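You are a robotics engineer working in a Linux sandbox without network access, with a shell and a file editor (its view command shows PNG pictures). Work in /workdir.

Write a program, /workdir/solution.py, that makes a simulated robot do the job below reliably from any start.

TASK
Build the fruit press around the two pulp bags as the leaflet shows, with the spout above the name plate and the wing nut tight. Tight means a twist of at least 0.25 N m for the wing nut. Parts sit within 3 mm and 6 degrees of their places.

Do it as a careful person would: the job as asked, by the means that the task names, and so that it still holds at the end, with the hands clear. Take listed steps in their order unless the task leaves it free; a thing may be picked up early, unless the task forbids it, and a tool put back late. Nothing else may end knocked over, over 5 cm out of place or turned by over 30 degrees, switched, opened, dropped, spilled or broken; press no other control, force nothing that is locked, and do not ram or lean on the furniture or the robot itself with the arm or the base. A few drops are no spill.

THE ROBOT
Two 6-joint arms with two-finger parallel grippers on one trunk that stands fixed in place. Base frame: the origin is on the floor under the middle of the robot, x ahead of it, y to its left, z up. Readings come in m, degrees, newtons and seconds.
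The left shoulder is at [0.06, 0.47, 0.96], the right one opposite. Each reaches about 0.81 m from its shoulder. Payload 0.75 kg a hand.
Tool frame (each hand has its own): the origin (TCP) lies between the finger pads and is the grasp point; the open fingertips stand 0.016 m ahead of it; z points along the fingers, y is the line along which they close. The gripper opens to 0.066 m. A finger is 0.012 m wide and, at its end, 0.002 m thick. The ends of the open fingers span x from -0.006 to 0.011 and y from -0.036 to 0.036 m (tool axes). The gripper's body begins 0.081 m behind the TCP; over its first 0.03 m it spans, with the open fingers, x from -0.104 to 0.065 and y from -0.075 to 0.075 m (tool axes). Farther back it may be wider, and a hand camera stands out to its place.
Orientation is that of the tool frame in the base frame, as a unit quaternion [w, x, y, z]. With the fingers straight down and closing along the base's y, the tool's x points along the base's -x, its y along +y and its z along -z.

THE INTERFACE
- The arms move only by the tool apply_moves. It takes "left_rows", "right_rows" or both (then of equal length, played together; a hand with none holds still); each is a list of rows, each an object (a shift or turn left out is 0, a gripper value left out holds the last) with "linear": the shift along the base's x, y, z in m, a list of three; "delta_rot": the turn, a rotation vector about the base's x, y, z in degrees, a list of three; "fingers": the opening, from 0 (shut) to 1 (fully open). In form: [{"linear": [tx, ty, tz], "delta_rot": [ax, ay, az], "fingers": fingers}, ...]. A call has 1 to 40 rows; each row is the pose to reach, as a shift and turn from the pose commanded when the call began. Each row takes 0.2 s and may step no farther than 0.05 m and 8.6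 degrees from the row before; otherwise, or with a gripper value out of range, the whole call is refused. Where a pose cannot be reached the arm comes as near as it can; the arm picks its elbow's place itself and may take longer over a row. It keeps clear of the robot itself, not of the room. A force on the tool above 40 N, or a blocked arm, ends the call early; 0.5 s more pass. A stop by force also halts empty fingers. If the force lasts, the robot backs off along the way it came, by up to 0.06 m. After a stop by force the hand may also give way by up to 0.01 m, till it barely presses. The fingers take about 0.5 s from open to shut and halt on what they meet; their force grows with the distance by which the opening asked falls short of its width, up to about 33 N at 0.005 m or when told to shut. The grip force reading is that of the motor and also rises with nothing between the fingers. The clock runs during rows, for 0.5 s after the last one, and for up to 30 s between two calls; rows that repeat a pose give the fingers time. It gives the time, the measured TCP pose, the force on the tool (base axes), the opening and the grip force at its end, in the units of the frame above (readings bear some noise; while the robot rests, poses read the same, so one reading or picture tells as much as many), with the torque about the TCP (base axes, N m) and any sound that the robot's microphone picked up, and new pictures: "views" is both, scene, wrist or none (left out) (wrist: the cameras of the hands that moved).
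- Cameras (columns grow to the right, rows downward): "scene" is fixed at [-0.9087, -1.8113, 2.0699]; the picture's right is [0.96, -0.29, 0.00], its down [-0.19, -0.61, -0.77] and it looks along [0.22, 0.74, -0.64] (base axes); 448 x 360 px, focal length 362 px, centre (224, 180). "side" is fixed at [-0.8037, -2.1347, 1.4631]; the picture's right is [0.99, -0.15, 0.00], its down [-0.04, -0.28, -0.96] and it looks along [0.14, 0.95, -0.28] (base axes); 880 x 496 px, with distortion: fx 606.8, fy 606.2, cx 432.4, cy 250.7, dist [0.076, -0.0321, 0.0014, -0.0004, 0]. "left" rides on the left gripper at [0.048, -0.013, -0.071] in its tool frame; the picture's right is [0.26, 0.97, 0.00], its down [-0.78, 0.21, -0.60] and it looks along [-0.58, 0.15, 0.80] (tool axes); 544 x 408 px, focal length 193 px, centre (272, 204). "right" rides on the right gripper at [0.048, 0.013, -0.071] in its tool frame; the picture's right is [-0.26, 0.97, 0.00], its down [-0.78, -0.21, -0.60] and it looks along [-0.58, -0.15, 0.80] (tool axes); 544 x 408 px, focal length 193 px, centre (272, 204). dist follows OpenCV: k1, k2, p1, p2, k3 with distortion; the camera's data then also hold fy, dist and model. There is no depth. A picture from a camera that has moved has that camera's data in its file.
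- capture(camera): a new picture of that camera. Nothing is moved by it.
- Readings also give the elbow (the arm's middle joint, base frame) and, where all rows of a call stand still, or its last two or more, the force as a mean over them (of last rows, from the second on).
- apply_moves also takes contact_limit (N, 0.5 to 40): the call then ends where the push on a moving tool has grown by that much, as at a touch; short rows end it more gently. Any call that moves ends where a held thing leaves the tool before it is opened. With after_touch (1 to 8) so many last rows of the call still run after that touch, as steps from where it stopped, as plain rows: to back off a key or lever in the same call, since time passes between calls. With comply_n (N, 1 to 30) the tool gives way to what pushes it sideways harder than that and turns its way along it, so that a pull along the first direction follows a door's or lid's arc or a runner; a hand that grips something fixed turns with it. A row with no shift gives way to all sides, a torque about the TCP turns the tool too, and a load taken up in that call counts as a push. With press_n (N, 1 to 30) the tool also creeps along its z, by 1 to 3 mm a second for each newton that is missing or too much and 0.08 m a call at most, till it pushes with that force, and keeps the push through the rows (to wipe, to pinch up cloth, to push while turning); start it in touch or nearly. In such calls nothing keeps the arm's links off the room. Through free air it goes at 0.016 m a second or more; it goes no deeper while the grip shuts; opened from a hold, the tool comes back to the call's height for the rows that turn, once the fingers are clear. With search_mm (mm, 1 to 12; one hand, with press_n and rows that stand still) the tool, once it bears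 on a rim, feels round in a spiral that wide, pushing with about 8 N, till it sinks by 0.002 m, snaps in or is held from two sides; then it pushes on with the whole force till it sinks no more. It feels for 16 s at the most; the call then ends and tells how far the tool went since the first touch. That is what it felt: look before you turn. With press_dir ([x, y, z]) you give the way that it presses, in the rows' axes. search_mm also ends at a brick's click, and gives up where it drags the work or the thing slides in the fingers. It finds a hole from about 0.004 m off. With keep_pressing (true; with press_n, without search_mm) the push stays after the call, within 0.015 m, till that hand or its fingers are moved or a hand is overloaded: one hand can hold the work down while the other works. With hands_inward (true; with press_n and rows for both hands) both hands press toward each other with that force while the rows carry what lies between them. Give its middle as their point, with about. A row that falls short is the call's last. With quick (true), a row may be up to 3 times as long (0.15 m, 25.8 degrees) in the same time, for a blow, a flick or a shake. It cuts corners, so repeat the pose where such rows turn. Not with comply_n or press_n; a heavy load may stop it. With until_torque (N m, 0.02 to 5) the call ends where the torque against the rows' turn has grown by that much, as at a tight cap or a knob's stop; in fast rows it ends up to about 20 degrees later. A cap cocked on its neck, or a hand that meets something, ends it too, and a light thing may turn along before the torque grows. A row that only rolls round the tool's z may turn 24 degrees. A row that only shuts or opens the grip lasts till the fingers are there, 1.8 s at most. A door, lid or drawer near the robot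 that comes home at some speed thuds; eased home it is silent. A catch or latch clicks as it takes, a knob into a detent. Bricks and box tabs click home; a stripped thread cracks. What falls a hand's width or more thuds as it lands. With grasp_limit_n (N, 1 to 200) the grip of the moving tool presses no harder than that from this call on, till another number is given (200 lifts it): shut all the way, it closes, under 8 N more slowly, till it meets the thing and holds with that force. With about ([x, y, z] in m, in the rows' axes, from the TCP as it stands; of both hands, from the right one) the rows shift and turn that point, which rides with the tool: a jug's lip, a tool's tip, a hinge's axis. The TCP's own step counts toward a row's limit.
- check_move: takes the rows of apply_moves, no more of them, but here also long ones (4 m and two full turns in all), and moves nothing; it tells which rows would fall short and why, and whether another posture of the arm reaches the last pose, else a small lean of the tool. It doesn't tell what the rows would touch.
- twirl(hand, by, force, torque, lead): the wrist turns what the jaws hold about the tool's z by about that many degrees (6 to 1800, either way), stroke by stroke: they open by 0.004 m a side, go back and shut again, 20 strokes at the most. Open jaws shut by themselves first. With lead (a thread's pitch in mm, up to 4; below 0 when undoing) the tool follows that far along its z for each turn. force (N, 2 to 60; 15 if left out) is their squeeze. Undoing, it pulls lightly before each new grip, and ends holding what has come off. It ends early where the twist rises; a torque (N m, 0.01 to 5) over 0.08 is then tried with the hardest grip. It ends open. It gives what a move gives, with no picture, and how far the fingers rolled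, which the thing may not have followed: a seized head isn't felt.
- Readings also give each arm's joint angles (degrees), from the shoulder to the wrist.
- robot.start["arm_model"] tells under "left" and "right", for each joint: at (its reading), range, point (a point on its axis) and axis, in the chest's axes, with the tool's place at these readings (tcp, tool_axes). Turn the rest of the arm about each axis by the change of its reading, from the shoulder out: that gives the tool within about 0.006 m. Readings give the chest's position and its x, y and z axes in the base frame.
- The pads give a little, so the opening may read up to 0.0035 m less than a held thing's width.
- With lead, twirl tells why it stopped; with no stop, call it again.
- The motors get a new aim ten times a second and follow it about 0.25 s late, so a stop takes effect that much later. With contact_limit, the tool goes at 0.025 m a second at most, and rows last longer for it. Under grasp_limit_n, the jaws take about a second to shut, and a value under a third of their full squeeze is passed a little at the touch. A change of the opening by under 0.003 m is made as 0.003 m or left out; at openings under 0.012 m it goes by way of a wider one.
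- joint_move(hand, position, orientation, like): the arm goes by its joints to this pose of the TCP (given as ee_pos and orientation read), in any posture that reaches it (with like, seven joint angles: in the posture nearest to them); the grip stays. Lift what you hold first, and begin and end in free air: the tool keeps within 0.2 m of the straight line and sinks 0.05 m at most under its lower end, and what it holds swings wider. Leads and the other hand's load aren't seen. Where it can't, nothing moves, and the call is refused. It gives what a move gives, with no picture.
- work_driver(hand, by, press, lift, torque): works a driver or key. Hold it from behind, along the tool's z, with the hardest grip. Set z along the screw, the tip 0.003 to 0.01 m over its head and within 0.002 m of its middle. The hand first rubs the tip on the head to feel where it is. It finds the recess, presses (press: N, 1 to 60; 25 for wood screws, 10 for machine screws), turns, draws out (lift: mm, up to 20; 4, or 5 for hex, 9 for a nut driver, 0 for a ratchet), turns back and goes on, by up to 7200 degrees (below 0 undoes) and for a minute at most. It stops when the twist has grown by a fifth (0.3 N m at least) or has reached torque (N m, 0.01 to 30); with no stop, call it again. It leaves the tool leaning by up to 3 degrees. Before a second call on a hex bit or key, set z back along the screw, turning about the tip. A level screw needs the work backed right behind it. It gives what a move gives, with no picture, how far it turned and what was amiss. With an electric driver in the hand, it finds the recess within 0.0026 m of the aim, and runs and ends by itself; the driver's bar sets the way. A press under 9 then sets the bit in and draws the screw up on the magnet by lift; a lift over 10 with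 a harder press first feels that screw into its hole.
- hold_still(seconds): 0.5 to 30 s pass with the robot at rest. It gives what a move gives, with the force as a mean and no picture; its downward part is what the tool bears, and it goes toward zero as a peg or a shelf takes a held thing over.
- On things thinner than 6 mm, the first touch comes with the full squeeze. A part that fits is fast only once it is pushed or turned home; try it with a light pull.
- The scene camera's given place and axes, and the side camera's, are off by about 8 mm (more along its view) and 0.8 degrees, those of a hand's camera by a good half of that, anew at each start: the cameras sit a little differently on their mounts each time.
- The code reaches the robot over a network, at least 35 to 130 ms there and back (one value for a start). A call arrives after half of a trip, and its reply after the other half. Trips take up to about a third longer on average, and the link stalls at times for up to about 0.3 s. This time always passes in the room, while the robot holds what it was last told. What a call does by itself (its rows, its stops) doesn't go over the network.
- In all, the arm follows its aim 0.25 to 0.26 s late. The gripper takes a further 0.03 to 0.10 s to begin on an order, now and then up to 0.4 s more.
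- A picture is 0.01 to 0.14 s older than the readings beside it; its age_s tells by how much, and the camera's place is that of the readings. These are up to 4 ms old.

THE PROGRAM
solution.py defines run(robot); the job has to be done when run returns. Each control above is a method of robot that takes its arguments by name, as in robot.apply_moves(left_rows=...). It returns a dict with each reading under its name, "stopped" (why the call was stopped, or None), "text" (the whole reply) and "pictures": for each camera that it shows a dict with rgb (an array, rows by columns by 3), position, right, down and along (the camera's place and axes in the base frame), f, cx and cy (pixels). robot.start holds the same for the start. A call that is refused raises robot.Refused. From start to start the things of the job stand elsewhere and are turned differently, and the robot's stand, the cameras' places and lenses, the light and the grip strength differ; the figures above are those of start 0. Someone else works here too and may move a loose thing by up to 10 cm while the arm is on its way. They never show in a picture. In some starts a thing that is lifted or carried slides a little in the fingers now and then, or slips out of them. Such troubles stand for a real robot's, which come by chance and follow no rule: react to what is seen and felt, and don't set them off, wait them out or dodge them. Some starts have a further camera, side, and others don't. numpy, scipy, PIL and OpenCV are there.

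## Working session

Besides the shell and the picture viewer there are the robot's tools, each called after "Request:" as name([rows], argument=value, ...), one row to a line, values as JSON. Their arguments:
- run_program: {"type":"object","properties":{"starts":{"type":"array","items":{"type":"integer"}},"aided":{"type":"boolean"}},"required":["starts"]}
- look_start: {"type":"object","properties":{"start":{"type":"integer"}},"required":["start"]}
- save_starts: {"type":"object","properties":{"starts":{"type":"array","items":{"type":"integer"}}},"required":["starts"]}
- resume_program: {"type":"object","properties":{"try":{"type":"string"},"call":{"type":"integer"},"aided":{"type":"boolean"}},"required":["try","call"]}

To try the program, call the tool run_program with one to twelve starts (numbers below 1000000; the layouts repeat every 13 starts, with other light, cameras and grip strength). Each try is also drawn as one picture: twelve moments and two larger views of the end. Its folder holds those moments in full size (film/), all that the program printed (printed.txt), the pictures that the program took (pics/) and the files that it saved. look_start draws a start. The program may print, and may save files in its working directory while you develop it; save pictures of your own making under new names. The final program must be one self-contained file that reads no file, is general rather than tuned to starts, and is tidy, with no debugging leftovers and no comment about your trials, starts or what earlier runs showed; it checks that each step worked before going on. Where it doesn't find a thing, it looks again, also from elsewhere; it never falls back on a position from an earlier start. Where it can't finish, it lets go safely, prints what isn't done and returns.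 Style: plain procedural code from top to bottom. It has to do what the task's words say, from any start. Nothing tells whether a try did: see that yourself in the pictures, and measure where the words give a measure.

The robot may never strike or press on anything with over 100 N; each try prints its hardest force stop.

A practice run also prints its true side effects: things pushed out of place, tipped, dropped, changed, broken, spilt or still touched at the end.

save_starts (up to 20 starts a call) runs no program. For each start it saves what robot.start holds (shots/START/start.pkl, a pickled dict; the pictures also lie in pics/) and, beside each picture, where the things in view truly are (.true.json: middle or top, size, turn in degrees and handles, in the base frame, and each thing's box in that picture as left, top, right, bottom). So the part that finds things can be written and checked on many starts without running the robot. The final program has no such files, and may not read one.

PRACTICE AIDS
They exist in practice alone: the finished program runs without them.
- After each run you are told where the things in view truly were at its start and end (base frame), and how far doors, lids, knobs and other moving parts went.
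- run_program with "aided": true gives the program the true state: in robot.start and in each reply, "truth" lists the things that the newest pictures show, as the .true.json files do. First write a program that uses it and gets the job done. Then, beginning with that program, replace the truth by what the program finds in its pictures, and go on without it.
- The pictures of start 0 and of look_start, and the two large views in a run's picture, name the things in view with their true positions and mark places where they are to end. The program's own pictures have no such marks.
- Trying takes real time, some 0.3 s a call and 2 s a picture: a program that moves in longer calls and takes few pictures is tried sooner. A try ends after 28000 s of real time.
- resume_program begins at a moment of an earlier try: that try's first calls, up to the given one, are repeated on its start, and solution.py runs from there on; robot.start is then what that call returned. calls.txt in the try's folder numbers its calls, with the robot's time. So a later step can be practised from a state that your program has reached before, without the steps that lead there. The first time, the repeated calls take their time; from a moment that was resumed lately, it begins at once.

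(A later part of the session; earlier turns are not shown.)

```bash
cd /workdir; cat src/a_geo.py src/b_arm.py src/g_plan.py
```

```text
"""Builds the fruit press. Lengths are in mm, angles in degrees, poses are 4 x 4 matrices."""
import cv2
import numpy as np
from scipy.optimize import least_squares
from scipy.spatial import ConvexHull
from scipy.spatial.transform import Rotation

TABLE = 750.0
HANDS = ("left", "right")
STATE = {}


class Mishap(Exception):
    """Something did not go as meant; the step can be tried again."""


# ---------------------------------------------------------------- geometry

def turn(vector):
    return cv2.Rodrigues(np.radians(np.asarray(vector, float)))[0]


def rz(angle):
    return turn([0, 0, angle])


def ry(angle):
    return turn([0, angle, 0])


def frame(place=(0, 0, 0), axes=np.eye(3)):
    pose = np.eye(4)
    pose[:3, :3], pose[:3, 3] = axes, place
    return pose


def inv(pose):
    return frame(-pose[:3, :3].T @ pose[:3, 3], pose[:3, :3].T)


def apply(pose, points):
    return np.asarray(points) @ pose[:3, :3].T + pose[:3, 3]


def shifted(pose, shift):
    return frame(pose[:3, 3] + shift, pose[:3, :3])


def raised(pose, height):
    return shifted(pose, [0, 0, height])


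def turned(pose, count=24):
    """A pose with its turns about its own z."""
    return [pose @ frame(axes=rz(360 * k / count)) for k in range(count)]


def nudge(pose, step):
    return frame(pose[:3, 3] + step[:3], turn(step[3:]) @ pose[:3, :3])


def gap(pose, other):
    """The shift and turn that lead from other to pose."""
    spin = Rotation.from_matrix(pose[:3, :3] @ other[:3, :3].T).as_rotvec(degrees=True)
    return np.r_[pose[:3, 3] - other[:3, 3], spin]


def size(vector):
    return float(np.linalg.norm(vector))


def apart(pose, other):
    """Distance as seen from above."""
    return size(pose[:2, 3] - other[:2, 3])


def bearing(vector):
    return float(np.degrees(np.arctan2(vector[1], vector[0])))


def yaw(pose):
    return bearing(pose[:3, 0])


def tilt(pose):
    return float(np.degrees(np.arccos(np.clip(pose[2, 2], -1, 1))))


def wrap(angle, period=360):
    return (angle + period / 2) % period - period / 2


def spread(pose, sigmas, about=None):
    """Covariance of a pose that may shift along and turn about the axes of the frame about."""
    about = frame(pose[:3, 3]) if about is None else about
    axes, lever = about[:3, :3].T, pose[:3, 3] - about[:3, 3]
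    modes = np.block([[axes, np.zeros((3, 3))], [np.radians(np.cross(axes, lever)), axes]])
    return modes.T @ np.diag(np.square(sigmas)) @ modes


# ---------------------------------------------------------------- arms

SIDE = {"left": -1, "right": 1}
SHOULDER = {"left": np.array([60, 470, 960.0]), "right": np.array([60, -470, 960.0])}
UPPER_ARM, ELBOW_BEND, FOREARM, WRIST = 305.86, 11.227, 300.0, 199.7
LOWEST = np.array([-120, -60, 27, -150, 10, -170])
HIGHEST = np.array([120, 66, 160, 150, 120, 170])
FRICTION = np.array([0.3, 0.7, 0.45, 0.1, 0.1, 0.3])    # how far each joint trails its command
SAG = np.array([0, 0.15, 0.17, 0.8, 0.6, 0])            # degrees for each N m of weight
DOWN = np.diag([-1.0, 1, -1])
OPEN = 66.0


def links(hand, q):
    """The tool's pose, and a point and the axis of each joint."""
    side = SIDE[hand]
    waist = rz(side * q[0])
    fore = waist @ ry(q[1] + q[2])
    rolled = fore @ rz(side * q[3])
    axes = rolled @ ry(q[4]) @ rz(side * q[5])
    shoulder = SHOULDER[hand]
    elbow = shoulder + UPPER_ARM * (waist @ ry(q[1] + ELBOW_BEND))[:, 2]
    wrist = elbow + FOREARM * fore[:, 2]
    return (frame(wrist + WRIST * axes[:, 2], axes), [shoulder, shoulder, elbow, wrist, wrist, wrist],
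            [side * waist[:, 2], waist[:, 1], waist[:, 1], side * fore[:, 2], rolled[:, 1], side * axes[:, 2]])


def solve(hand, pose):
    """Joint angles for a pose; the arm is stretched where the pose is too far."""
    side = SIDE[hand]
    wrist = pose[:3, 3] - WRIST * pose[:3, 2] - SHOULDER[hand]
    bend = np.arccos(np.clip((wrist @ wrist - UPPER_ARM ** 2 - FOREARM ** 2) / (2 * UPPER_ARM * FOREARM), -1, 1))
    upper = np.arctan2(size(wrist[:2]), wrist[2]) - np.arctan2(FOREARM * np.sin(bend), UPPER_ARM + FOREARM * np.cos(bend))
    rest = (rz(bearing(wrist)) @ ry(np.degrees(upper + bend))).T @ pose[:3, :3]
    return np.array([side * bearing(wrist), np.degrees(upper) - ELBOW_BEND, np.degrees(bend) + ELBOW_BEND,
                     side * bearing(rest[:, 2]), tilt(rest), side * bearing([-rest[2, 0], rest[2, 1]])])


def sag(hand, q):
    """How far the arm's own weight pulls each joint off its command."""
    tool, points, axes = links(hand, q)
    shoulder, elbow, wrist = points[1:4]
    masses = [(0.79, shoulder + 0.68 * (elbow - shoulder), 2), (0.73, elbow + 0.62 * (wrist - elbow), 3),
              (0.72, wrist + 92 * tool[:3, 2] - 10 * tool[:3, 0], 6)]
    return SAG * [sum(np.cross(centre - points[j], [0, 0, -0.00981 * mass]) @ axes[j]
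                      for mass, centre, borne_by in masses if j < borne_by) for j in range(6)]


def errors(hand, values=None):
    """The calibration of an arm: six joint offsets, the shift and turn of its camera, the shift of its shoulder."""
    start = 15 * HANDS.index(hand)
    return (STATE["values"] if values is None else values)[start:start + 15]


def true_pose(hand, angles, values=None):
    known = errors(hand, values)
    return shifted(links(hand, angles + known[:6])[0], known[12:])


def motor_angles(hand, pose):
    known = errors(hand)
    return solve(hand, shifted(pose, -known[12:])) - known[:6]


def leeway(hand, pose):
    """How far inside their working ranges the joints are at a pose."""
    q = motor_angles(hand, pose)
    return min((q - LOWEST).min(), (HIGHEST - q).min())


def tool_pose(hand):
    """Where the tool truly is."""
    return true_pose(hand, STATE[hand]["angles"])


def aim(hand):
    """Where the tool was last sent."""
    return true_pose(hand, STATE[hand]["aim"])


def heading(hand, place):
    return bearing(np.asarray(place)[:2] - SHOULDER[hand][:2])


def leaning(toward, lean, roll=0):
    """Tool axes with the fingers pointing lean degrees off the vertical, toward a bearing."""
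    return rz(toward) @ ry(-lean) @ DOWN @ rz(roll)


def take_readings(reply):
    STATE["reply"] = reply
    for hand in HANDS:
        axes = Rotation.from_quat(np.roll(reply[hand + "_orientation"], -1)).as_matrix()
        STATE[hand]["angles"] = solve(hand, frame(1000 * np.array(reply[hand + "_ee_pos"]), axes))
        STATE[hand]["opening"] = 1000 * reply[hand + "_opening"]


def correct_command(hand, gain):
    """Brings the notion of the commanded pose into line with where the free arm rests."""
    arm = STATE[hand]
    miss = gap(links(hand, arm["angles"])[0], links(hand, arm["aim"])[0])
    if size(miss[:3]) > 8 or size(miss[3:]) > 2.5:
        gain = 1
    arm["command"] = nudge(arm["command"], gain * miss)


def send(hand, path, opening=None, gain=0.0, **options):
    """Plays a list of motor angles, one for each row. False if the torque asked for ended it."""
    arm = STATE[hand]
    while path:
        piece, path = path[:22], path[22:]
        poses = [links(hand, q - sag(hand, q))[0] for q in piece]
        steps = [gap(pose, arm["command"]) for pose in poses]
        count = int(max(size(steps[0][:3]) / 40, size(steps[0][3:]) / 7)) + 1
        steps = [steps[0] * k / count for k in range(1, count)] + steps
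        rows = [{"linear": (step[:3] / 1000).tolist(), "delta_rot": step[3:].tolist()} for step in steps]
        if opening is not None:
            rows[0]["fingers"] = float(np.clip(opening / OPEN, 0, 1))
        take_readings(STATE["robot"].apply_moves(**{hand + "_rows": rows}, **options))
        arm["command"], arm["aim"] = poses[-1], piece[-1]
        if STATE["reply"]["stopped"]:
            arm["aim"] = arm["angles"]
            arm["command"] = links(hand, arm["angles"] - sag(hand, arm["angles"]) / 2)[0]
            if "until_torque" in options:
                return False
            raise Mishap(STATE["reply"]["stopped"])
    if gain:
        correct_command(hand, gain)
    return True


def route(hand, start, goal, pace):
    """Motor angles along a straight line, eased at both ends; pace is the longest step."""
    first, last = motor_angles(hand, start), motor_angles(hand, goal)
    swing = np.abs(last - first)
    spin = swing[5] + 0.5 * (swing[0] + swing[3] + swing[4])
    count = max(1, int(np.ceil(1.3 * max(size(goal[:3, 3] - start[:3, 3]) / pace, spin / 7))))
    while True:
        shares = np.linspace(0, 1, count + 1)
        shares -= 0.3 * np.sin(2 * np.pi * shares) / (2 * np.pi)
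        poses = [frame(start[:3, 3] + share * (goal[:3, 3] - start[:3, 3]),
                       true_pose(hand, first + share * (last - first))[:3, :3]) for share in shares]
        if max(size(gap(a, b)[3:]) for a, b in zip(poses, poses[1:])) < 7:
            return [motor_angles(hand, pose) for pose in poses]
        count += 1 + count // 6


def move(hand, *goals, pace=30.0, opening=None, free=True, **options):
    """Moves the tool through poses, leading each joint by its friction. free says that it ends touching nothing."""
    path, start = [STATE[hand]["aim"]], aim(hand)
    for goal in goals:
        if leeway(hand, goal) < min(-5, leeway(hand, start) - 1):
            raise Mishap("a place is out of reach")
        path += route(hand, start, goal, pace)[1:]
        start = goal
    rows, lead = [path[0]], np.zeros(6)
    for before, q in zip(path, path[1:]):
        lead = np.clip(lead + 4 * (q - before), -1, 1)
        rows.append(q + lead * FRICTION)
    return send(hand, rows + [rows[-1], rows[-1], path[-1]], opening, 0.5 * free, **options)


def shake(hand, goal, gain=0.0):
    """Shakes the joints free of their friction."""
    q = motor_angles(hand, goal)
    send(hand, [q + (-1) ** k * (2.4 - 0.2 * k) * FRICTION * [1, 1, -1, 1, 1, 1] for k in range(13)], gain=gain)


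def settle(hand, goal, within=0.7):
    """Brings the free tool to rest near a goal."""
    if size(gap(goal, aim(hand))) > 4:
        move(hand, goal, pace=10)
    for gain in (0.9, 0.6, 0.6, 0.6):
        shake(hand, goal, gain)
        if size(gap(tool_pose(hand), goal)[:3] * [1, 1, 0.7]) < within:
            break


def sink(hand, goal):
    """Brings the tool the last bit to a goal at which it may touch something."""
    move(hand, goal, pace=5, free=False)
    shake(hand, goal)
    miss = gap(goal, tool_pose(hand))[:3]
    if size(miss) > 1.5:
        shake(hand, shifted(goal, miss.clip(-3, 3)))


def fingers(hand, opening, **options):
    """Opens or shuts the jaws and gives the opening that they reach."""
    send(hand, [STATE[hand]["aim"]] * 6, opening, **options)
    return STATE[hand]["opening"]


# ---------------------------------------------------------------- room to move

HAND_BODY = shape("gripper", solids=GRIPPER)
HAND_FINGER = shape("finger", solids=FINGER)
STAND_FRONT, STAND_TOP = 175.0, 835.0       # the robot's own stand


def built():
    return [(part, STATE["press"] @ place) for part, place in STATE["built"]]


def bodies(but=None):
    """All things known, or all but the loose one at a pose."""
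    return built() + [(part, pose) for part, pose in STATE["loose"] if pose is not but]


def obstacles(things):
    return np.vstack([apply(pose, part["cloud"]) for part, pose in things])


def distance(solids, points):
    return min((points @ planes[:, :3].T + planes[:, 3]).max(1).min(initial=40) for planes in solids)


def clearance(pose, opening, points, load=None):
    """How far the gripper and its load are from the table, the stand and the points. Fingers may come nearer."""
    local = apply(inv(pose), points)
    local = local[(np.abs(local + [0, 0, 60]) < [170, 130, 210]).all(1)]
    beside = distance(HAND_FINGER["solids"], np.c_[local[:, 0], np.abs(local[:, 1]) - opening / 2, local[:, 2]])
    corners = apply(pose, HAND_BODY["corners"])
    gaps = [distance(HAND_BODY["solids"], local), beside + 8, max(2.5, 5 * beside + 2),
            corners[:, 2].min() - TABLE - 8, (corners[:, ::2] - [STAND_FRONT, STAND_TOP]).max(1).min()]
    if load:
        part, held = load
        low, high, local = part["corners"].min(0), part["corners"].max(0), apply(inv(held), local)
        gaps.append(np.maximum(low - local, local - high).max(1).min(initial=40))
    return min(gaps)


def lowest_point(pose, load):
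    points = [TIP] if not load else np.vstack([TIP, apply(load[1], load[0]["corners"])])
    return apply(pose, points)[:, 2].min()


def travel(hand, goal, opening=None):
    """Goes up, across and down to a pose, on the lowest way that is clear."""
    if size(gap(goal, aim(hand)) * [1, 1, 0, 1, 1, 1]) < 20:
        move(hand, goal, pace=10, opening=opening)
        return
    arm, points, ways = STATE[hand], obstacles(bodies()), []
    for height in TABLE + np.arange(105, 260, 25):
        vias = [within_reach(hand, raised(pose, max(0, height - lowest_point(pose, arm["load"])))) for pose in (aim(hand), goal)]
        room = min(clearance(true_pose(hand, q), OPEN, points, arm["load"]) for q in route(hand, *vias, 20))
        ways.append((room, vias))
        if room > 18:
            break
    vias = max(ways, key=lambda way: way[0])[1]
    if size(gap(vias[0], aim(hand))) > 2:
        move(hand, vias[0], pace=20)
    for pose in (vias[1], goal):
        move(hand, pose, pace=20 if arm["load"] else 30, opening=opening)


def easiest(hand, poses, grip, opening, points, lift):
    """Of several poses of a part, the one where a grip has most room, also when lifted. Gives the room and the index."""
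    rooms = []
    for pose in poses:
        tool = pose @ grip
        joints = min(leeway(hand, tool), leeway(hand, raised(tool, lift)))
        free = clearance(tool, opening, points) - 5 if joints > -5 else 0
        strain = np.abs(motor_angles(hand, tool)) @ [0, 0, 0, 0.01, 0, 0.003]
        rooms.append(min(joints, free, 8) + 0.03 * min(joints, free, 25) - strain)
    return max(rooms), int(np.argmax(rooms))
```

```bash
cd /workdir; cat src/c_see.py src/d_parts.py src/f_calib.py
```

```text
# ---------------------------------------------------------------- shapes

# An edge is a row of point, direction, side and kind. On its side it is brighter, warmer or yellower, as its kind says.
ANY, BRIGHT, WARM, GOLDEN = range(4)
CHANNELS = np.float32([[0.6, 0.3, 0.1], [1, -0.2, -0.8], [0, 1.6, -1.5]])


def line(a, b, side=(0, 0, 0), kind=ANY, step=3.0):
    a, b = np.array(a, float), np.array(b, float)
    count = max(2, int(size(b - a) / step))
    shares = (np.arange(count)[:, None] + 0.7) / (count + 0.4)
    return np.c_[a + shares * (b - a), np.tile(np.r_[(b - a) / size(b - a), side, kind], (count, 1))]


def circle(radius, z, outward=0, kind=ANY, count=48, notch=0):
    angles = np.radians(notch + (360 - 2 * notch) * (np.arange(count) + 0.5) / count)
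    c, s, o = np.cos(angles), np.sin(angles), np.zeros(count)
    return np.c_[radius * c, radius * s, o + z, -s, c, o, outward * c, outward * s, o, o + kind]


def bore(top):
    """The edge of a chamfered hole for the spindle."""
    return circle(6.5, top - 1.2, 1, BRIGHT, 24)


def oblong(x0, x1, y0, y1, z, outward=0, kind=ANY):
    return np.vstack([line((x0, y0, z), (x1, y0, z), (0, -outward, 0), kind),
                      line((x0, y1, z), (x1, y1, z), (0, outward, 0), kind),
                      line((x0, y0, z), (x0, y1, z), (-outward, 0, 0), kind),
                      line((x1, y0, z), (x1, y1, z), (outward, 0, 0), kind)])


def placed(edges, pose):
    axes = pose[:3, :3].T
    return np.c_[apply(pose, edges[:, :3]), edges[:, 3:6] @ axes, edges[:, 6:9] @ axes, edges[:, 9]]


def dots(radius, z, count=8):
    return circle(radius, z, count=count)[:, :3]


def box(x0, x1, y0, y1, z0, z1, bevel=0.0):
    """Corners of a box."""
    corners = np.array([(x, y, z) for x in (x0, x1) for y in (y0, y1) for z in (z0, z1)], float)
    inward = bevel * np.sign(corners.mean(0) - corners)
    return np.unique(np.vstack([corners + inward * (1 - axis) for axis in np.eye(3)]), axis=0)


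def drum(radius, z0, z1, bevel=0.0, count=36):
    """Corners of an upright cylinder."""
    rims = {(radius - bevel, z0), (radius, z0 + bevel), (radius, z1 - bevel), (radius - bevel, z1)}
    return np.vstack([dots(r, z, count) for r, z in sorted(rims)])


def ring(inner, outer, z0, z1, count=16):
    """Corners of the convex pieces of a ring."""
    rims = np.array([dots(r, z, count) for r in (inner / np.cos(np.pi / count), outer) for z in (z0, z1)])
    return [np.vstack([rims[:, k - 1], rims[:, k]]) for k in range(count)]


def faces(corners):
    return np.unique(ConvexHull(corners).equations.round(4), axis=0)


def cloud(pieces):
    """Points some 5 mm apart on the surface of convex pieces."""
    weights = np.random.default_rng(0).dirichlet([0.4] * 3, 500)
    points = np.vstack([(weights[:4000 // len(c)] @ c[ConvexHull(c).simplices]).reshape(-1, 3) for c in pieces])
    return points[np.unique(points // 5 @ [1, 1e3, 1e6], return_index=True)[1]]


def silhouette(corners, eye, kind):
    """The edges that bound a convex body as seen from the eye."""
    rays = corners - eye
    rays /= np.linalg.norm(rays, axis=1)[:, None]
    ahead = rays.max(0) + rays.min(0)
    across = np.linalg.svd(ahead[None])[2][1:]
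    flat = rays @ across.T / np.maximum(rays @ ahead / size(ahead), 0.02)[:, None]
    order = cv2.convexHull(flat.astype(np.float32), returnPoints=False)[:, 0]
    following = np.roll(order, -1)
    ends = np.r_[0, np.cumsum(np.linalg.norm(rays[following] - rays[order], axis=1))]
    count = int(np.clip(ends[-1] * 60, 24, 110))
    position = np.interp((np.arange(count) + 0.5) / count * ends[-1], ends, np.arange(len(ends)))
    a, b = corners[order[position.astype(int)]], corners[following[position.astype(int)]]
    points = a + (position % 1)[:, None] * (b - a)
    inward = np.cross(b - a, points - eye)
    inward *= np.sign((inward * (corners.mean(0) - points)).sum(1))[:, None]
    along, inward = [v / np.linalg.norm(v, axis=1)[:, None] for v in (b - a, inward)]
    return np.c_[points, along, inward, np.full(count, kind)]


def hidden(points, eye, bodies):
    """Which points lie behind the bodies, a list of parts with their poses."""
    covered = np.zeros(len(points), bool)
    for part, pose in bodies:
        local, local_eye = apply(inv(pose), points), apply(inv(pose), eye)
        for planes in part["solids"]:
            a, b = local @ planes[:, :3].T + planes[:, 3] + 0.3, planes[:, :3] @ local_eye + planes[:, 3] + 0.3
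            crossing = a / np.where(np.abs(a - b) < 1e-9, 1e-9, a - b)
            enter = np.where(a > 0, np.where(b > 0, 2, crossing), 0).max(1)
            leave = np.where((a <= 0) & (b > 0), crossing, 1).min(1)
            covered |= enter < leave
    return covered


def middle(part, pose):
    return apply(pose, (part["corners"].min(0) + part["corners"].max(0)) / 2)


def shape(name, edges=(), lumps=(), solids=(), spots=(), turns=0):
    """A part: its fixed edges, convex lumps whose outlines show, further solids that hide things,
    spots with their tints, and how many turns about z look nearly alike (0 if it is round)."""
    pieces = [corners for corners, _ in lumps] + list(solids)
    return {"name": name, "edges": np.vstack([np.zeros((0, 10)), *edges]), "lumps": lumps, "spots": spots, "turns": turns,
            "solids": [faces(corners) for corners in pieces], "corners": np.vstack(pieces), "cloud": cloud(pieces)}


# ---------------------------------------------------------------- the parts

# Tints are log red/green, log green/blue and log brightness against the table, then the width of each.
RED = (1.0, 0.1, -0.75, 0.4, 0.2, 0.9)
DARK_RED = (1.3, 0.14, -1.6, 0.5, 0.2, 1.0)
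IRON = (0.0, -0.02, -0.8, 0.07, 0.08, 0.45)
STEEL = (0.02, 0.0, 0.0, 0.08, 0.08, 0.8)
YELLOW = (0.2, 0.6, -0.2, 0.2, 0.45, 0.9)
PULP = (0.09, 0.37, 0.1, 0.1, 0.28, 0.6)
BEECH = (0.22, 0.34, -0.1, 0.12, 0.18, 0.7)
OAK = (0.31, 0.36, -0.4, 0.13, 0.17, 0.6)
WALNUT = (0.3, 0.24, -0.77, 0.13, 0.13, 0.55)
BRASS = (0.24, 1.0, -0.65, 0.18, 0.5, 1.0)
SHADE = (0.0, 0.0, -1.2, 0.15, 0.15, 0.8)

DECK, SPINDLE_TOP = 32.0, 202.0             # heights on the base
FLOOR, SLOT_FLOOR, SLOT_RADIUS = 16.0, 4.0, 48.6    # measures of the pan

SPINDLE = np.vstack([drum(5.6, 48, 197, count=16), dots(4, SPINDLE_TOP, 16)])
BASE = shape("base", turns=2, lumps=[(box(-80, 80, -80, 80, 12, DECK, 2.5), ANY), (SPINDLE, ANY)],
             edges=[oblong(-8, 8, -8, 8, 48)], solids=[box(-8, 8, -8, 8, DECK, 48)],
             spots=[(np.vstack([dots(95, DECK, 4), dots(68, DECK)]), IRON)])
NAME_PLATE = line((80.2, -44, 21.5), (80.2, 44, 21.5), step=5)[:, :3]

SLOT_EDGES = np.vstack([oblong(43.6, 54.65, -15.55, 15.55, FLOOR, 1, BRIGHT), line((58, -15.5, FLOOR), (58, 15.5, FLOOR), (-1, 0, 0), BRIGHT)])
PAN = shape(
    "pan", turns=8,
    edges=[placed(SLOT_EDGES, frame(axes=rz(45 * k))) for k in range(8)]
    + [oblong(-8.5, 8.5, -8.5, 8.5, FLOOR, 1, BRIGHT), circle(75, 21, -1, ANY, 90, 8), circle(72.45, 21, 1, BRIGHT, 90, 8),
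       circle(75, 0, -1, WARM, 60, 10), oblong(-2.5, 2.5, 9.6, 39.7, 25.6), oblong(-2.5, 2.5, -39.7, -9.6, 25.6),
       line((76, 10.6, 12), (98, 10.6, 12), (0, -1, 0), WARM, 0.8), line((76, -10.6, 12), (98, -10.6, 12), (0, 1, 0), WARM, 0.8)],
    solids=[drum(75, 0, 4), drum(57, 0, FLOOR, count=16), box(-2.5, 2.5, 9.6, 39.7, 0, 25.6), box(-2.5, 2.5, -39.7, -9.6, 0, 25.6)]
    + ring(72, 75, 0, 19.8),
    spots=[(dots(30, FLOOR), RED), (dots(66, 18), DARK_RED)])


def pillow():
    directions = np.vstack([dots(np.cos(a), np.sin(a), 24) for a in np.radians(np.arange(-82.5, 90, 15))])
    return directions / np.linalg.norm(directions, 3.7, axis=1)[:, None] * [29.5, 14.7, 27.3] + [0, 0, 27.5]


BAG = shape("pulp bag", turns=2, lumps=[(pillow(), GOLDEN)],
            spots=[(np.array([(x, y, z) for x in (-19, -7, 7, 19) for y, z in ((-8, 47), (8, 47), (0, 12.0))]), PULP)])

STAVE = shape("stave", turns=2, lumps=[(box(-15, 15, -5, 5, 0, 85, 0.8), GOLDEN)],
              edges=[oblong(-14.6, 14.6, -4.6, 4.6, 84.7)] + [line((-14, y, 0.6), (14, y, 0.6), (0, 0, 1), ANY, 1) for y in (-4.9, 4.9)],
              spots=[(np.array([(x, 0, z) for x in (-10, 0, 10) for z in (10, 30, 50, 70, 82)]), BEECH)])

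RACK_SLOTS = [frame([x, y, 6]) for y in (-28, 28) for x in (-78, -26, 26, 78)]
RACK = shape("rack", turns=2, lumps=[(box(-102, 102, -40, 40, 0, 26), ANY)])
FULL_RACK = shape("rack of staves", turns=2, lumps=RACK["lumps"] + [(apply(slot, STAVE["corners"]), GOLDEN) for slot in RACK_SLOTS],
                  spots=[(np.array([apply(slot, [x, 0, 85]) for slot in RACK_SLOTS for x in (-8, 8)]), BEECH)])

HOOP = shape("hoop", edges=[circle(60.3, 16, count=72), circle(46, 16, count=60), circle(60.2, 0, count=60)],
             solids=ring(45.5, 60.3, 13.5, 16) + ring(57, 60.3, 0, 16), spots=[(dots(53, 16), STEEL)])

PLATE = shape("pressing plate", lumps=[(drum(42, 0, 12, 0.8), ANY)], solids=[drum(16.8, 0, 30)],
              edges=[bore(30), circle(16.8, 29.8, count=36)], spots=[(dots(33, 12), OAK), (dots(12, 30, 4), OAK)])

SPACER = shape("spacer", lumps=[(drum(24, 0, 18, 0.8), ANY)], edges=[bore(18), circle(23.6, 17.6, count=36)],
               spots=[(dots(17, 18), WALNUT)])

WASHER = shape("washer", solids=[drum(19, 0, 8, 0.5)], edges=[bore(8), circle(18.9, 7.7, count=30)],
               spots=[(dots(12, 8), STEEL), (dots(2.5, 8, 5), SHADE)])

WING = np.array([(x, y, z) for x, z in ((11, 4), (28, 11), (28, 27), (21, 29), (11, 19.5)) for y in (-2.6, 2.6)])
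NUT = shape("wing nut", turns=2, lumps=[(drum(12, 0, 20, 0.6), WARM), (WING, WARM), (WING * [-1, 1, 1], WARM)], edges=[bore(20), bore(2.4)],
            spots=[(np.vstack([dots(9.5, 16, 4), [(x, 0, abs(x)) for x in (-23, -17, 17, 23)]]), BRASS)])

# The gripper in the tool frame: the middle between the fingertips, the pieces of a finger, and the body.
TIP = np.array([3.5, 0, 16])
FINGER = [np.array([(x, depth, z) for x, z, depths in rims for depth in depths], float) for rims in (
    [(8.7, 16, (0, 1.8)), (-1.1, 16, (0, 1.8)), (19, -36, (5.15, 25)), (-19.7, -36, (5.15, 25))],
    [(19, -36, (5, 27)), (25, -42, (6, 28)), (27, -49, (7, 28)), (25, -55, (7, 28)), (19, -58, (8, 28)),
     (-25, -58, (8, 28)), (-25, -51, (7, 28)), (-20, -36, (5, 27))],
    [(x, z, (8, 28)) for x in (-22, 19) for z in (-58, -81)])]
GRIPPER = [box(-17, 22, -75, 75, -108, -81), box(40, 66, -24, 24, -92, -66), box(22, 66, -24, 24, -125, -85),
           box(-104, -17, -28, 28, -145, -103), box(-35, 35, -35, 35, -235, -105)]


def jaws(opening):
    """The convex pieces of both fingers, the tips first."""
    return [(corners + [0, opening / 2, 0]) * [1, side, 1] for corners in FINGER for side in (-1, 1)]

# ---------------------------------------------------------------- calibration

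ERROR_SIZES = np.tile([2, 1.5, 1.5, 5, 1.5, 3, 5, 5, 5, 0.3, 0.3, 0.3, 5, 5, 1], 2)
OVERHEAD = TABLE + 260      # the tool clears everything at this height
LOOKOUTS = {"left": [(500, 150), (430, 330), (620, 300), (450, -50), (640, 100), (330, 130), (550, 480), (230, 330),
                     (270, 500)],
            "right": [(530, -90), (430, -230), (430, -430), (580, -300), (580, -520), (310, -330), (400, 30), (400, -600),
                      (270, -130), (680, -150), (250, -590), (240, -350)]}
STANCES = [(25, 15, 60), (15, -15, 125), (35, 0, 75), (25, -20, 0), (15, 15, -65), (30, 10, -125), (35, -15, -70), (10, 0, 0)]


def vantage(hand, place, distance, lean=0, bank=0, roll=0, lowest=OVERHEAD):
    """A pose within reach from which the camera sees a place clear of the fingers."""
    axes = rz(heading(hand, place)) @ turn([bank, 0, 0]) @ leaning(0, lean, roll)
    pose = frame(place - axes @ (mount(hand)[:3, 3] + distance * np.array([-0.1, 0, 1])), axes)
    pose[2, 3] = max(pose[2, 3], lowest)
    for _ in range(60):
        if leeway(hand, pose) > 2:
            break
        outward = 8 * np.sign(motor_angles(hand, pose)[2] - 60)
        pose = shifted(pose, rz(heading(hand, place))[:, 0] * outward)
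    return pose


def view_from_above(hand, place):
    """Looks at a place on the table from clear above."""
    lean = np.interp(size(place[:2] - SHOULDER[hand][:2]), [220, 280, 480, 725], [-25, 0, 0, 35])
    rise(hand)
    move(hand, vantage(hand, np.r_[place[:2], TABLE], 330 / np.cos(np.radians(lean)), lean), opening=OPEN)
    return look(hand)


def within_reach(hand, pose):
    """A pose drawn in toward the shoulder and tilted as far as the arm's joints demand."""
    while motor_angles(hand, pose)[2] < LOWEST[2]:
        pose = shifted(pose, -3 * rz(heading(hand, apply(pose, [0, 0, -WRIST])))[:, 0])
    return true_pose(hand, motor_angles(hand, pose).clip(LOWEST, HIGHEST))


def rise(hand, height=OVERHEAD):
    if aim(hand)[2, 3] < height - 10:
        move(hand, within_reach(hand, raised(aim(hand), height - aim(hand)[2, 3])), pace=20)


def park(hand):
    rise(hand)
    move(hand, frame([380, SHOULDER[hand][1], OVERHEAD + 20], DOWN), opening=OPEN)


def use(hand):
    """Parks the other arm."""
    if STATE["busy"] != hand:
        park(STATE["busy"])
    STATE["busy"] = hand


def mark_pose(index, values=None):
    x, y, angle = (STATE["values"] if values is None else values)[30 + 3 * index:33 + 3 * index]
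    return frame([x, y, TABLE], rz(angle))


def adjust(values, sightings):
    """The calibration and the places of the landmarks that best explain the sightings."""
    def misfits(values):
        mounts = {hand: mount(hand, values) for hand in HANDS}
        rows = [values[:30] / ERROR_SIZES]
        for hand, angles, index, pose, weight in sightings:
            from_tool = frame() if index is None else inv(true_pose(hand, angles, values)) @ mark_pose(index, values)
            rows.append(weight @ gap(inv(mounts[hand]) @ from_tool, pose))
        return np.concatenate(rows)
    return least_squares(misfits, values, loss="soft_l1", f_scale=2, ftol=1e-4, max_nfev=25)


def record(view, found, index, values, twist=0):
    """Adds a sighting of a landmark, or with no index of the fingers, to the calibration, unless it is at odds with it."""
    to_camera = np.kron(np.eye(2), view["camera"][:3, :3].T)
    depth = 0.01 * np.r_[found["pose"][:3, 3] - view["camera"][:3, 3], 0, 0, 0]
    doubt = np.linalg.inv(found["information"] + 1e-4 * np.eye(6)) + np.diag([0.2] * 3 + [0.02] * 3) + np.outer(depth, depth)
    weight = np.linalg.cholesky(np.linalg.inv(to_camera @ doubt @ to_camera.T)).T
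    pose = inv(view["camera"]) @ found["pose"] @ frame(axes=rz(twist))
    sightings = STATE["sightings"] + [(view["hand"], view["angles"], index, pose, weight)]
    result = adjust(values, sightings)
    if result.cost > STATE["misfit"] + 18:
        return False
    STATE.update(sightings=sightings, values=result.x, misfit=result.cost)
    return True


def record_landmark(view, part, found, period):
    """A landmark that is not where it was counts as a new one."""
    values, pose = STATE["values"], found["pose"]
    options = [((len(values) - 30) // 3, np.r_[values, pose[:2, 3], yaw(pose)])]
    if part["name"] in STATE["marks"]:
        options.insert(0, (STATE["marks"][part["name"]], values))
    for index, start in options:
        if record(view, found, index, start, period * round((yaw(mark_pose(index, start)) - yaw(pose)) / period)):
            STATE["marks"][part["name"]] = index
            return True
    return False


def sight_fingers(views):
    """Ties the camera to the fingertips, which stand out in the median of many views."""
    last = views[-1]
    picture = {"rgb": np.median([view["image"] for view in views], 0), "f": last["focal"],
               "cx": last["centre"][0] + 0.5, "cy": last["centre"][1] + 0.5}
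    view = make_view(last["hand"], picture, last["angles"], last["opening"])
    view["blind"][1:-1, 1:-1] = False
    pieces = jaws(np.median([view["opening"] for view in views]))
    tips = shape("fingers", lumps=[(corners, ANY) for corners in pieces[:2]], solids=[c + [0, 0, 5] for c in pieces[2:]])
    record(view, fit(view, tips, view["tool"], spread(view["tool"], [2, 2, 3, 0.3, 0.3, 0.3])), None, STATE["values"])


def sight_landmarks(view):
    """Uses the base and the pan in a view for the calibration. True if one of them served."""
    served = False
    for part, period in ((BASE, 90), (PAN, 45)):
        level = 1 if any(sighting[0] == view["hand"] for sighting in STATE["sightings"]) else 3.5
        for found in detect(view, part, frame([0, 0, TABLE]), 2, level=level)[:1]:
            if found["merit"] > 0.45 and in_sight(view, part, found["pose"]) > 0.6 and record_landmark(view, part, found, period):
                served = True
                orient(view)
    view["maps"].clear()
    return served


def in_sight(view, part, pose):
    """The share of a part that is in the picture and not behind the fingers."""
    points = np.vstack([spots for spots, _ in part["spots"]])
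    return 1 - view["blind"][cells(view, project(view, apply(pose, points)))].mean()


def calibrate(hand):
    """Finds the errors of an arm's readings from views of the base and the pan. Gives these views."""
    use(hand)
    views = []
    for place in LOOKOUTS[hand]:
        view = view_from_above(hand, np.array(place))
        if sight_landmarks(view):
            views.append(view)
            break
    if not views:
        raise Mishap("neither the base nor the pan is to be seen")
    for count, (lean, bank, roll) in enumerate(STANCES * 2):
        if count >= len(STANCES) and len(views) >= len(STANCES):
            break
        places = [mark_pose(index)[:3, 3] for index in STATE["marks"].values()]
        place = min(places, key=lambda p: size(p - SHOULDER[hand]))
        move(hand, vantage(hand, place + [0, 0, 30], 320, lean, bank, roll + 15 * (count // len(STANCES))))
        view = look(hand)
        if sight_landmarks(view):
            views.append(view)
    if len(views) < 6:
        raise Mishap(f"the {hand} arm could not be calibrated")
    sight_fingers(views)
    return views
```

```bash
cd /workdir; cat src/e_vision.py; cat dev/hooks.py dev/s5.py; cat dev/sub.py
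```

```text
# ---------------------------------------------------------------- seeing

def mount(hand, values=None):
    """The camera's pose in the tool frame."""
    side = SIDE[hand]
    right, along = np.array([-side * 0.25624, 0.96661, 0]), np.array([-0.57684, -side * 0.15292, 0.80241])
    return nudge(frame([48, 13 * side, -71], np.c_[right, np.cross(along, right), along]), errors(hand, values)[6:12])


def project(view, points):
    local = apply(inv(view["camera"]), points)
    return view["centre"] + view["focal"] * local[..., :2] / np.maximum(local[..., 2:], 1)


def outline(view, corners):
    return cv2.convexHull(project(view, corners).clip(-9999, 9999).round().astype(np.int32))


def orient(view):
    """Sets a view's poses and the mask of its fingers by the present calibration."""
    view["tool"] = true_pose(view["hand"], view["angles"])
    view["camera"] = view["tool"] @ mount(view["hand"])
    mask = np.zeros(view["image"].shape[:2], np.uint8)
    for corners in jaws(view["opening"]):
        cv2.fillConvexPoly(mask, outline(view, apply(view["tool"], corners)), 1)
    mask[[0, -1]] = mask[:, [0, -1]] = 1
    view["blind"] = cv2.dilate(mask, np.ones((7, 7))) > 0
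    return view


def make_view(hand, picture, angles, opening):
    image = np.asarray(picture["rgb"], np.float32)
    view = orient({"hand": hand, "angles": angles, "opening": opening, "image": image, "focal": picture["f"],
                   "centre": np.array([picture["cx"], picture["cy"]]) - 0.5, "maps": {}})
    logs = np.log(cv2.GaussianBlur(image, (0, 0), 1) + 8)
    tints = np.dstack([logs[..., 0] - logs[..., 1], logs[..., 1] - logs[..., 2], logs.mean(2)])
    upper = tints[:200][~view["blind"][:200]]
    cast = STATE[hand].setdefault("cast", np.median(upper[:, :2], 0))
    grey = upper[np.argsort(np.abs(upper[:, :2] - cast).sum(1))[:len(upper) // 3], 2]
    view["tints"] = tints - np.float32([*cast, np.percentile(grey, 60)])
    return view


def look(hand):
    take_readings(STATE["robot"].apply_moves(**{hand + "_rows": [{"linear": [0, 0, 0]}]}, views="wrist"))
    return make_view(hand, STATE["reply"]["pictures"][hand], STATE[hand]["angles"], STATE[hand]["opening"])


def cells(view, pixels):
    """Rows and columns of pixels; those outside the picture fall on its blind border."""
    height, width = view["blind"].shape
    return (pixels[..., 1].clip(0, height - 1) + 0.5).astype(int), (pixels[..., 0].clip(0, width - 1) + 0.5).astype(int)


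def seen_edges(view, part, pose, bodies=()):
    """The edges of a part that show in a view, with their pixels and normals."""
    eye = view["camera"][:3, 3]
    local_eye = apply(inv(pose), eye)
    edges = np.vstack([part["edges"]] + [silhouette(corners, local_eye, kind) for corners, kind in part["lumps"]])
    world = placed(edges, pose)
    pixels = project(view, world[:, :3])
    along, side = [project(view, world[:, :3] + 0.1 * world[:, k:k + 3]) - pixels for k in (3, 6)]
    normals = np.c_[along[:, 1], -along[:, 0]] / (np.linalg.norm(along, axis=1)[:, None] + 1e-12)
    normals *= np.where((normals * side).sum(1) < 0, -1, 1)[:, None]
    shown = ~view["blind"][cells(view, pixels)]
    lift = np.clip(4 * local_eye[2] / size(local_eye), -1.5, 1.5)       # edges at the foot of a chamfer still show
    world[:len(part["edges"]), :3] += lift * pose[:3, 2]
    shown[shown] = ~hidden(world[shown, :3], eye, [(part, pose), *bodies])
    return edges[shown], pixels[shown], normals[shown]


def nearest_edges(view, pixels, normals, kinds, reach):
    """How far along each normal the picture has a fitting edge, and how clear that edge is."""
    steps = np.arange(-reach - 1, reach + 1.01, 0.5)
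    profile = 0
    for aside in (-1, 0, 1):
        at = (pixels + aside * normals[:, ::-1] * [-1, 1])[:, None] + steps[:, None] * normals[:, None]
        profile += cv2.remap(view["image"], at.astype(np.float32), None, cv2.INTER_CUBIC, None, cv2.BORDER_REPLICATE) / 3
    slope = profile[:, 3:-1] - profile[:, 1:-3] + 0.5 * (profile[:, 4:] - profile[:, :-4])
    slope /= profile.mean((1, 2))[:, None, None] + 30
    rows = np.arange(len(pixels))
    strength = np.dstack([np.sqrt((slope ** 2).mean(2)), slope @ CHANNELS.T])[rows, :, kinds.astype(int)]
    before, here, after, steps = strength[:, :-2], strength[:, 1:-1], strength[:, 2:], steps[3:-3]
    peaks = (here > before) & (here >= after) & (here > 0.04)
    best = (peaks * np.sqrt(np.abs(here)) * np.exp(-(steps / reach) ** 2)).argmax(1)
    before, here, after, found = before[rows, best], here[rows, best], after[rows, best], peaks[rows, best]
    offsets = steps[best] + 0.25 * (before - after) / np.minimum(before - 2 * here + after, -1e-9)
    return np.where(found, offsets, 0), np.where(found, np.clip(here / 0.15, 0, 1), 0)


def tint_map(view, tint):
    """How well each pixel matches a tint, from 0 to 1."""
    if tint not in view["maps"]:
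        mean, width = np.float32(tint).reshape(2, 3)
        view["maps"][tint] = 1 / (1 + (((view["tints"] - mean) / width) ** 2).sum(2) ** 2)
    return view["maps"][tint]


def shown_spots(view, part, pose, bodies):
    """The spots of a part that nothing hides. Those of a part with one tint may lie within it."""
    hiding = [(part, pose)] * (len(part["spots"]) > 1) + list(bodies)
    return [(points[~hidden(apply(pose, points), view["camera"][:3, 3], hiding)], tint) for points, tint in part["spots"]]


def tint_match(view, part, pose, bodies=()):
    """The share of a part's visible spots that have their tint."""
    matches = []
    for points, tint in shown_spots(view, part, pose, bodies):
        at = cells(view, project(view, apply(pose, points)))
        matches += list(tint_map(view, tint)[at][~view["blind"][at]])
    return (sum(matches) + 0.25) / (len(matches) + 0.5)


def refine(view, part, pose, guess, doubt, bodies=(), reaches=(5, 3, 2, 1.5)):
    """Draws a pose onto the picture's edges. Gives the pose with its information matrix, the share of edges that match
    (sharpness), that share weighed by the tints (merit), and the count of edges for it less those against it (evidence)."""
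    prior, camera = np.linalg.inv(doubt), view["camera"]
    for reach in reaches:
        edges, pixels, normals = seen_edges(view, part, pose, bodies)
        if len(edges) < 8:
            return {"pose": pose, "merit": 0.0, "sharpness": 0.0, "evidence": 0.0, "information": 0 * prior}
        offsets, clarity = nearest_edges(view, pixels, normals, edges[:, 9], reach)
        for _ in range(3):
            points = apply(pose, edges[:, :3])
            misses = ((project(view, points) - pixels) * normals).sum(1) - offsets
            local = apply(inv(camera), points)
            pull = np.c_[normals, -(normals * local[:, :2]).sum(1) / local[:, 2]] * view["focal"] / local[:, 2:]
            pull = pull @ camera[:3, :3].T
            rows = np.c_[pull, np.radians(np.cross(points - pose[:3, 3], pull))]
            weights = clarity / (1 + (4 * misses / reach) ** 2)
            information = rows.T @ (rows * weights[:, None])
            pose = nudge(pose, -np.linalg.solve(information + prior, rows.T @ (weights * misses) + prior @ gap(pose, guess)))
    matches = clarity * np.exp(-misses ** 2 / (0.75 + (0.4 * view["focal"] / local[:, 2]) ** 2))
    sharpness = matches.sum() / (len(edges) + 10)
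    merit = sharpness * np.sqrt(tint_match(view, part, pose, bodies))
    return {"pose": pose, "merit": merit, "sharpness": sharpness, "evidence": (matches - 0.25).sum(), "information": information}


def best_of(fits, measure="merit"):
    return max(fits, key=lambda found: found[measure])


def edge_maps(view, blur):
    """Nearness to an edge of each of twelve directions and three kinds, for each pixel."""
    maps = view["maps"]
    if "slopes" not in maps:
        smooth = cv2.GaussianBlur(view["image"], (0, 0), 0.8)
        scale = 0.48 * (cv2.GaussianBlur(smooth.mean(2), (0, 0), 3)[..., None] + 30)
        dx, dy = cv2.Sobel(smooth, -1, 1, 0) / scale, cv2.Sobel(smooth, -1, 0, 1) / scale
        xx, xy, yy, kx, ky = (dx * dx).mean(2), (dx * dy).mean(2), (dy * dy).mean(2), dx @ CHANNELS.T, dy @ CHANNELS.T
        maps["slopes"] = []
        for c, s in np.float32([(np.cos(a), np.sin(a)) for a in np.arange(12) * np.pi / 6]):
            power = np.abs(c * c * xx + 2 * c * s * xy + s * s * yy)
            kinds = np.dstack([np.sqrt(power) - np.sqrt(np.abs(xx + yy - power)), c * kx + s * ky - np.abs(c * ky - s * kx)])
            maps["slopes"].append((255 * kinds.clip(0, 1)).astype(np.uint8))
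    if blur not in maps:
        maps[blur] = np.array([cv2.GaussianBlur(cv2.dilate(m, np.ones((blur, blur))), (0, 0), blur / 2) for m in maps["slopes"]])
        maps[blur][:, view["blind"]] = 70
    return maps[blur]


def tint_scores(view, spots, places, axes):
    """For many poses at once, how well the spots match their tints."""
    scores = [np.zeros((len(places), 1))]
    for points, tint in spots:
        at = cells(view, project(view, places[:, None] + points @ axes.transpose(0, 2, 1)))
        scores.append(np.where(view["blind"][at], 0.3, tint_map(view, tint)[at]))
    return np.hstack(scores).mean(1)


def fit(view, part, guess, doubt, bodies=(), count=2500):
    """The best pose of a part near a guess whose covariance is doubt."""
    edges, _, normals = seen_edges(view, part, guess, bodies)
    if len(edges) < 8:
        return refine(view, part, guess, guess, doubt, bodies)
    chosen = np.linspace(0, len(edges) - 1, min(len(edges), 100)).astype(int)
    points, kinds = edges[chosen, :3], edges[chosen, 9].astype(int)
    directions = np.round(np.arctan2(normals[chosen, 1], normals[chosen, 0]) * 6 / np.pi).astype(int) % 12
    spots = shown_spots(view, part, guess, bodies)
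    random, root = np.random.default_rng(0), np.linalg.cholesky(doubt)
    draws = random.normal(size=(count, 6)) * np.linspace(0.1, 1.4, count)[:, None] ** 0.5
    for blur, scatter in ((7, 0.3), (7, 0.15), (3, 0.08), (3, 0)):
        steps = draws @ root.T
        places = guess[:3, 3] + steps[:, :3]
        axes = Rotation.from_rotvec(steps[:, 3:], degrees=True).as_matrix() @ guess[:3, :3]
        rows, columns = cells(view, project(view, places[:, None] + points @ axes.transpose(0, 2, 1)))
        scores = edge_maps(view, blur)[directions, rows, columns, kinds].mean(1) / 255
        scores += 0.3 * tint_scores(view, spots, places, axes) - 0.002 * (draws ** 2).sum(1)
        draws = draws[np.argsort(-scores)]
        if scatter:
            draws = np.repeat(draws[:30], 25, 0) + scatter * random.normal(size=(750, 6))
    starts = [nudge(guess, root @ draws[0]), nudge(guess, root @ draws[8]), guess]
    return best_of(refine(view, part, start, guess, doubt, bodies) for start in starts)


def best_turn(view, part, found, doubt, bodies):
    """Of the turns of a fit that look nearly alike, the one with most evidence. In doubt the fit stays as it is."""
    if part["turns"] <= 2 or found["merit"] < 0.15:
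        return found
    other = best_of((refine(view, part, pose, pose, doubt, bodies) for pose in turned(found["pose"], part["turns"])[1:]), "evidence")
    return other if other["evidence"] > found["evidence"] + 2 else found


def track(view, part, pose, bodies, about, tight, loose):
    """Fits a part that is expected at a pose; it counts as farther off only where that fits clearly better.
    Gives how surely it is seen, where 1 is enough to tell it from other things, and its pose."""
    near, far = [fit(view, part, pose, spread(pose, sigmas, about), bodies) for sigmas in (tight, loose)]
    found = far if far["merit"] > 1.2 * near["merit"] + 0.02 else near
    found = best_turn(view, part, found, spread(pose, tight, about), bodies)
    return max(found["merit"], 0.65 * found["sharpness"]) / part["merit"], found["pose"]


def sweep(view, part, rest, keep=5):
    """Likely poses of a part anywhere in a view. rest gives its height and the way it lies."""
    random = np.random.default_rng(0)
    count = 120000 if part["turns"] else 50000
    pixels = random.uniform(size=(count, 2)) * view["blind"].shape[::-1]
    rays = np.c_[(pixels - view["centre"]) / view["focal"], np.ones(count)] @ view["camera"][:3, :3].T
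    rays = rays[~view["blind"][cells(view, pixels)] & (rays[:, 2] < -0.4 * np.linalg.norm(rays, axis=1))]
    eye, centre = view["camera"][:3, 3], part["spots"][0][0].mean(0)
    centres = eye + rays * ((apply(rest, centre)[2] - eye[2]) / rays[:, 2:])
    centres = centres[(centres[:, 0] > 170) & (centres[:, 0] < 830) & (np.abs(centres[:, 1]) < 800)]
    if len(centres) == 0:
        return []
    spins = random.uniform(0, 360 * bool(part["turns"]), (len(centres), 1)) * [0, 0, 1]
    axes = Rotation.from_rotvec(spins, degrees=True).as_matrix() @ rest[:3, :3]
    places = centres - axes @ centre
    scores = tint_scores(view, part["spots"], places, axes)
    best = np.argsort(-scores)[:max(1500, min(30000, int((scores > 0.5).sum())))]
    centres, places, axes, scores = centres[best], places[best], axes[best].transpose(0, 2, 1), scores[best]
    above = apply(inv(rest), [0, 0, 1e4])
    edges = np.vstack([part["edges"]] + [silhouette(corners, above, kind) for corners, kind in part["lumps"]])
    edges = edges[~hidden(edges[:, :3], above, [(part, frame())])]
    edges = edges[np.linspace(0, len(edges) - 1, 48).astype(int)]
    points = places[:, None] + edges[:, :3] @ axes
    pixels = project(view, points)
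    along = project(view, points + edges[:, 3:6] @ axes) - pixels
    directions = np.round(np.arctan2(along[..., 0], -along[..., 1]) * 6 / np.pi).astype(int) % 12
    scores *= edge_maps(view, 3)[(directions, *cells(view, pixels), ANY)].mean(1)
    poses = []
    while len(poses) < keep and scores.max() > 20:
        k = scores.argmax()
        poses.append(frame(places[k], axes[k].T))
        scores[np.linalg.norm(centres - centres[k], axis=1) < max(20, 0.5 * np.ptp(part["corners"][:, 1]))] = 0
    return poses


def detect(view, part, rest, keep=4, bodies=(), level=0.4):
    """Fits of a part anywhere in a view, the best first. level is the doubt about its tilt against the camera."""
    found = []
    for pose in sweep(view, part, rest, keep):
        centre = apply(pose, part["spots"][0][0].mean(0))
        doubt = spread(pose, [5, 5, 0.5, level, level, 7 if part["turns"] else 0.1], frame(centre))
        ray = np.r_[centre - view["camera"][:3, 3], 0, 0, 0]
        doubt += np.outer(ray, ray) * (0.015 * level) ** 2
        best = fit(view, part, pose, doubt, bodies, 1200)
        found.append(best_turn(view, part, best, doubt, bodies))
    return sorted(found, key=lambda f: -f["merit"])


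# ---- development hooks
import pickle as _pk, time as _tm, traceback as _tb, sys as _sys, base64 as _b64
np.set_printoptions(precision=1, suppress=True, linewidth=170)
_VIEWS, _N, _OUT = [], [0], []
def note(*a):
    _OUT.append(f"[{_N[0]} v{len(_VIEWS)-1}] " + " ".join(f"{x:.2f}" if isinstance(x, (float, np.floating)) else str(x) for x in a))
_look0, _take0 = look, take_readings
def take_readings(reply):
    _take0(reply)
    if reply is not STATE["robot"].start: _N[0] += 1
    if reply.get("stopped"): note("STOPPED", reply["stopped"])
    for l in reply["text"].split("\n"):
        if not l.startswith(("time", "left", "right", "chest", "stops so far")) and l.strip() and l != reply.get("stopped") and "picture" not in l[:60] and ".png" not in l: note("TEXT", l[:200])
def look(hand):
    v = _look0(hand)
    p = STATE["reply"]["pictures"][hand]
    v["log"] = dict(hand=hand, pic={k: p[k] for k in ("rgb", "f", "cx", "cy")}, angles=v["angles"], opening=v["opening"], values=STATE["values"].copy(),
                    cast=STATE[hand]["cast"], truth=STATE["reply"].get("truth"), call=_N[0], who=_sys._getframe(1).f_code.co_name, fits=[])
    _VIEWS.append(v["log"])
    return v
_fit0 = fit
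def fit(view, part, guess, doubt, bodies=(), *a, **k):
    f = _fit0(view, part, guess, doubt, bodies, *a, **k)
    fr = _sys._getframe(1)
    while fr.f_code.co_name in ("track", "<genexpr>", "<listcomp>"): fr = fr.f_back
    who = fr.f_code.co_name
    if who not in ("detect", "sight_rack") and not (who == "sight_loose" and part is PAN): note(who, part["name"], f["merit"], f["sharpness"], gap(f["pose"], guess))
    if "log" in view: view["log"]["fits"].append((part["name"], guess, doubt, [(b["name"], p) for b, p in bodies], f, who))
    return f
import io as _io
class _P(_pk.Pickler):
    def persistent_id(self, o): return o["name"] if isinstance(o, dict) and "lumps" in o else None
class _U(_pk.Unpickler):
    def persistent_load(self, n): return next(p for p in globals().values() if isinstance(p, dict) and p.get("name") == n and "lumps" in p)
_STATES, _LOG = {}, {}
def _dump():
    f = _io.BytesIO(); _P(f).dump(({k: v for k, v in STATE.items() if k not in ("robot", "reply", "sightings")}, _N[0])); return f.getvalue()
def checkpoint(name):
    open(f"ck_{name}.pkl", "wb").write(_dump())
    note("CHECKPOINT", name, "time", STATE["reply"]["time"])
def restore(robot, blob):
    s, _N[0] = _U(_io.BytesIO(_b64.b64decode(blob))).load()
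    STATE.update(s, robot=robot)
    for h in HANDS:
        STATE[h].setdefault("troubles", [])
        if STATE[h]["load"]: STATE[h].setdefault("grip", min(STATE[h]["load"][0]["grips"], key=lambda g: size(gap(g, inv(STATE[h]["load"][1])))))
    take_readings(robot.start)
class _Proxy:
    def __init__(self, robot): self._r, self.start, self.Refused = robot, robot.start, robot.Refused
    def __getattr__(self, name):
        def call(*a, **k):
            if name == "check_move": return self._r.check_move(*a, **k)
            _STATES[_N[0]] = _dump()
            r = getattr(self._r, name)(*a, **k)
            f, who = _sys._getframe(1), []
            while f and f.f_code.co_name != "main": who.append(f.f_code.co_name); f = f.f_back
            _LOG[_N[0] + 1] = dict({q: v for q, v in r.items() if q not in ("pictures", "text")}, who=who[::-1], hand="left" if "left_rows" in k else "right", rows=len(k.get("left_rows") or k.get("right_rows") or []))
            return r
        return call
_run0, _begin0 = run, begin
def begin(robot):
    restore(robot, BLOB) if "BLOB" in globals() else _begin0(robot)
def run(robot):
    t = _tm.time()
    try:
        main(_Proxy(robot))
    except Exception:
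        note(_tb.format_exc()); print(_tb.format_exc().strip().split("\n")[-1][:150])
    _STATES[_N[0]] = _dump()
    _pk.dump(_VIEWS, open("views.pkl", "wb")); _pk.dump((_STATES, _LOG), open("log.pkl", "wb"))
    import resource
    note("real", _tm.time() - t, "cpu", _tm.process_time(), "MB", resource.getrusage(resource.RUSAGE_SELF).ru_maxrss // 1024)
    open("notes.txt", "w").write("\n".join(_OUT) + "\n")
def main(robot):
    _run0(robot)
def sub(f,a,b):
    f='/workdir/src/'+f;s=open(f).read();assert s.count(a)==1,(f,a,s.count(a));open(f,'w').write(s.replace(a,b))
def redo(f,name,new):
    """replaces a top-level function"""
    import re
    f='/workdir/src/'+f;s=open(f).read();i=s.index('def '+name+'(');m=re.search(r'\n\n+(?=\S)|\n*\Z',s[i:]);j=i+m.start()
    open(f,'w').write(s[:i]+new.strip('\n')+s[j:] if new else s[:i]+s[i+m.end():])
```

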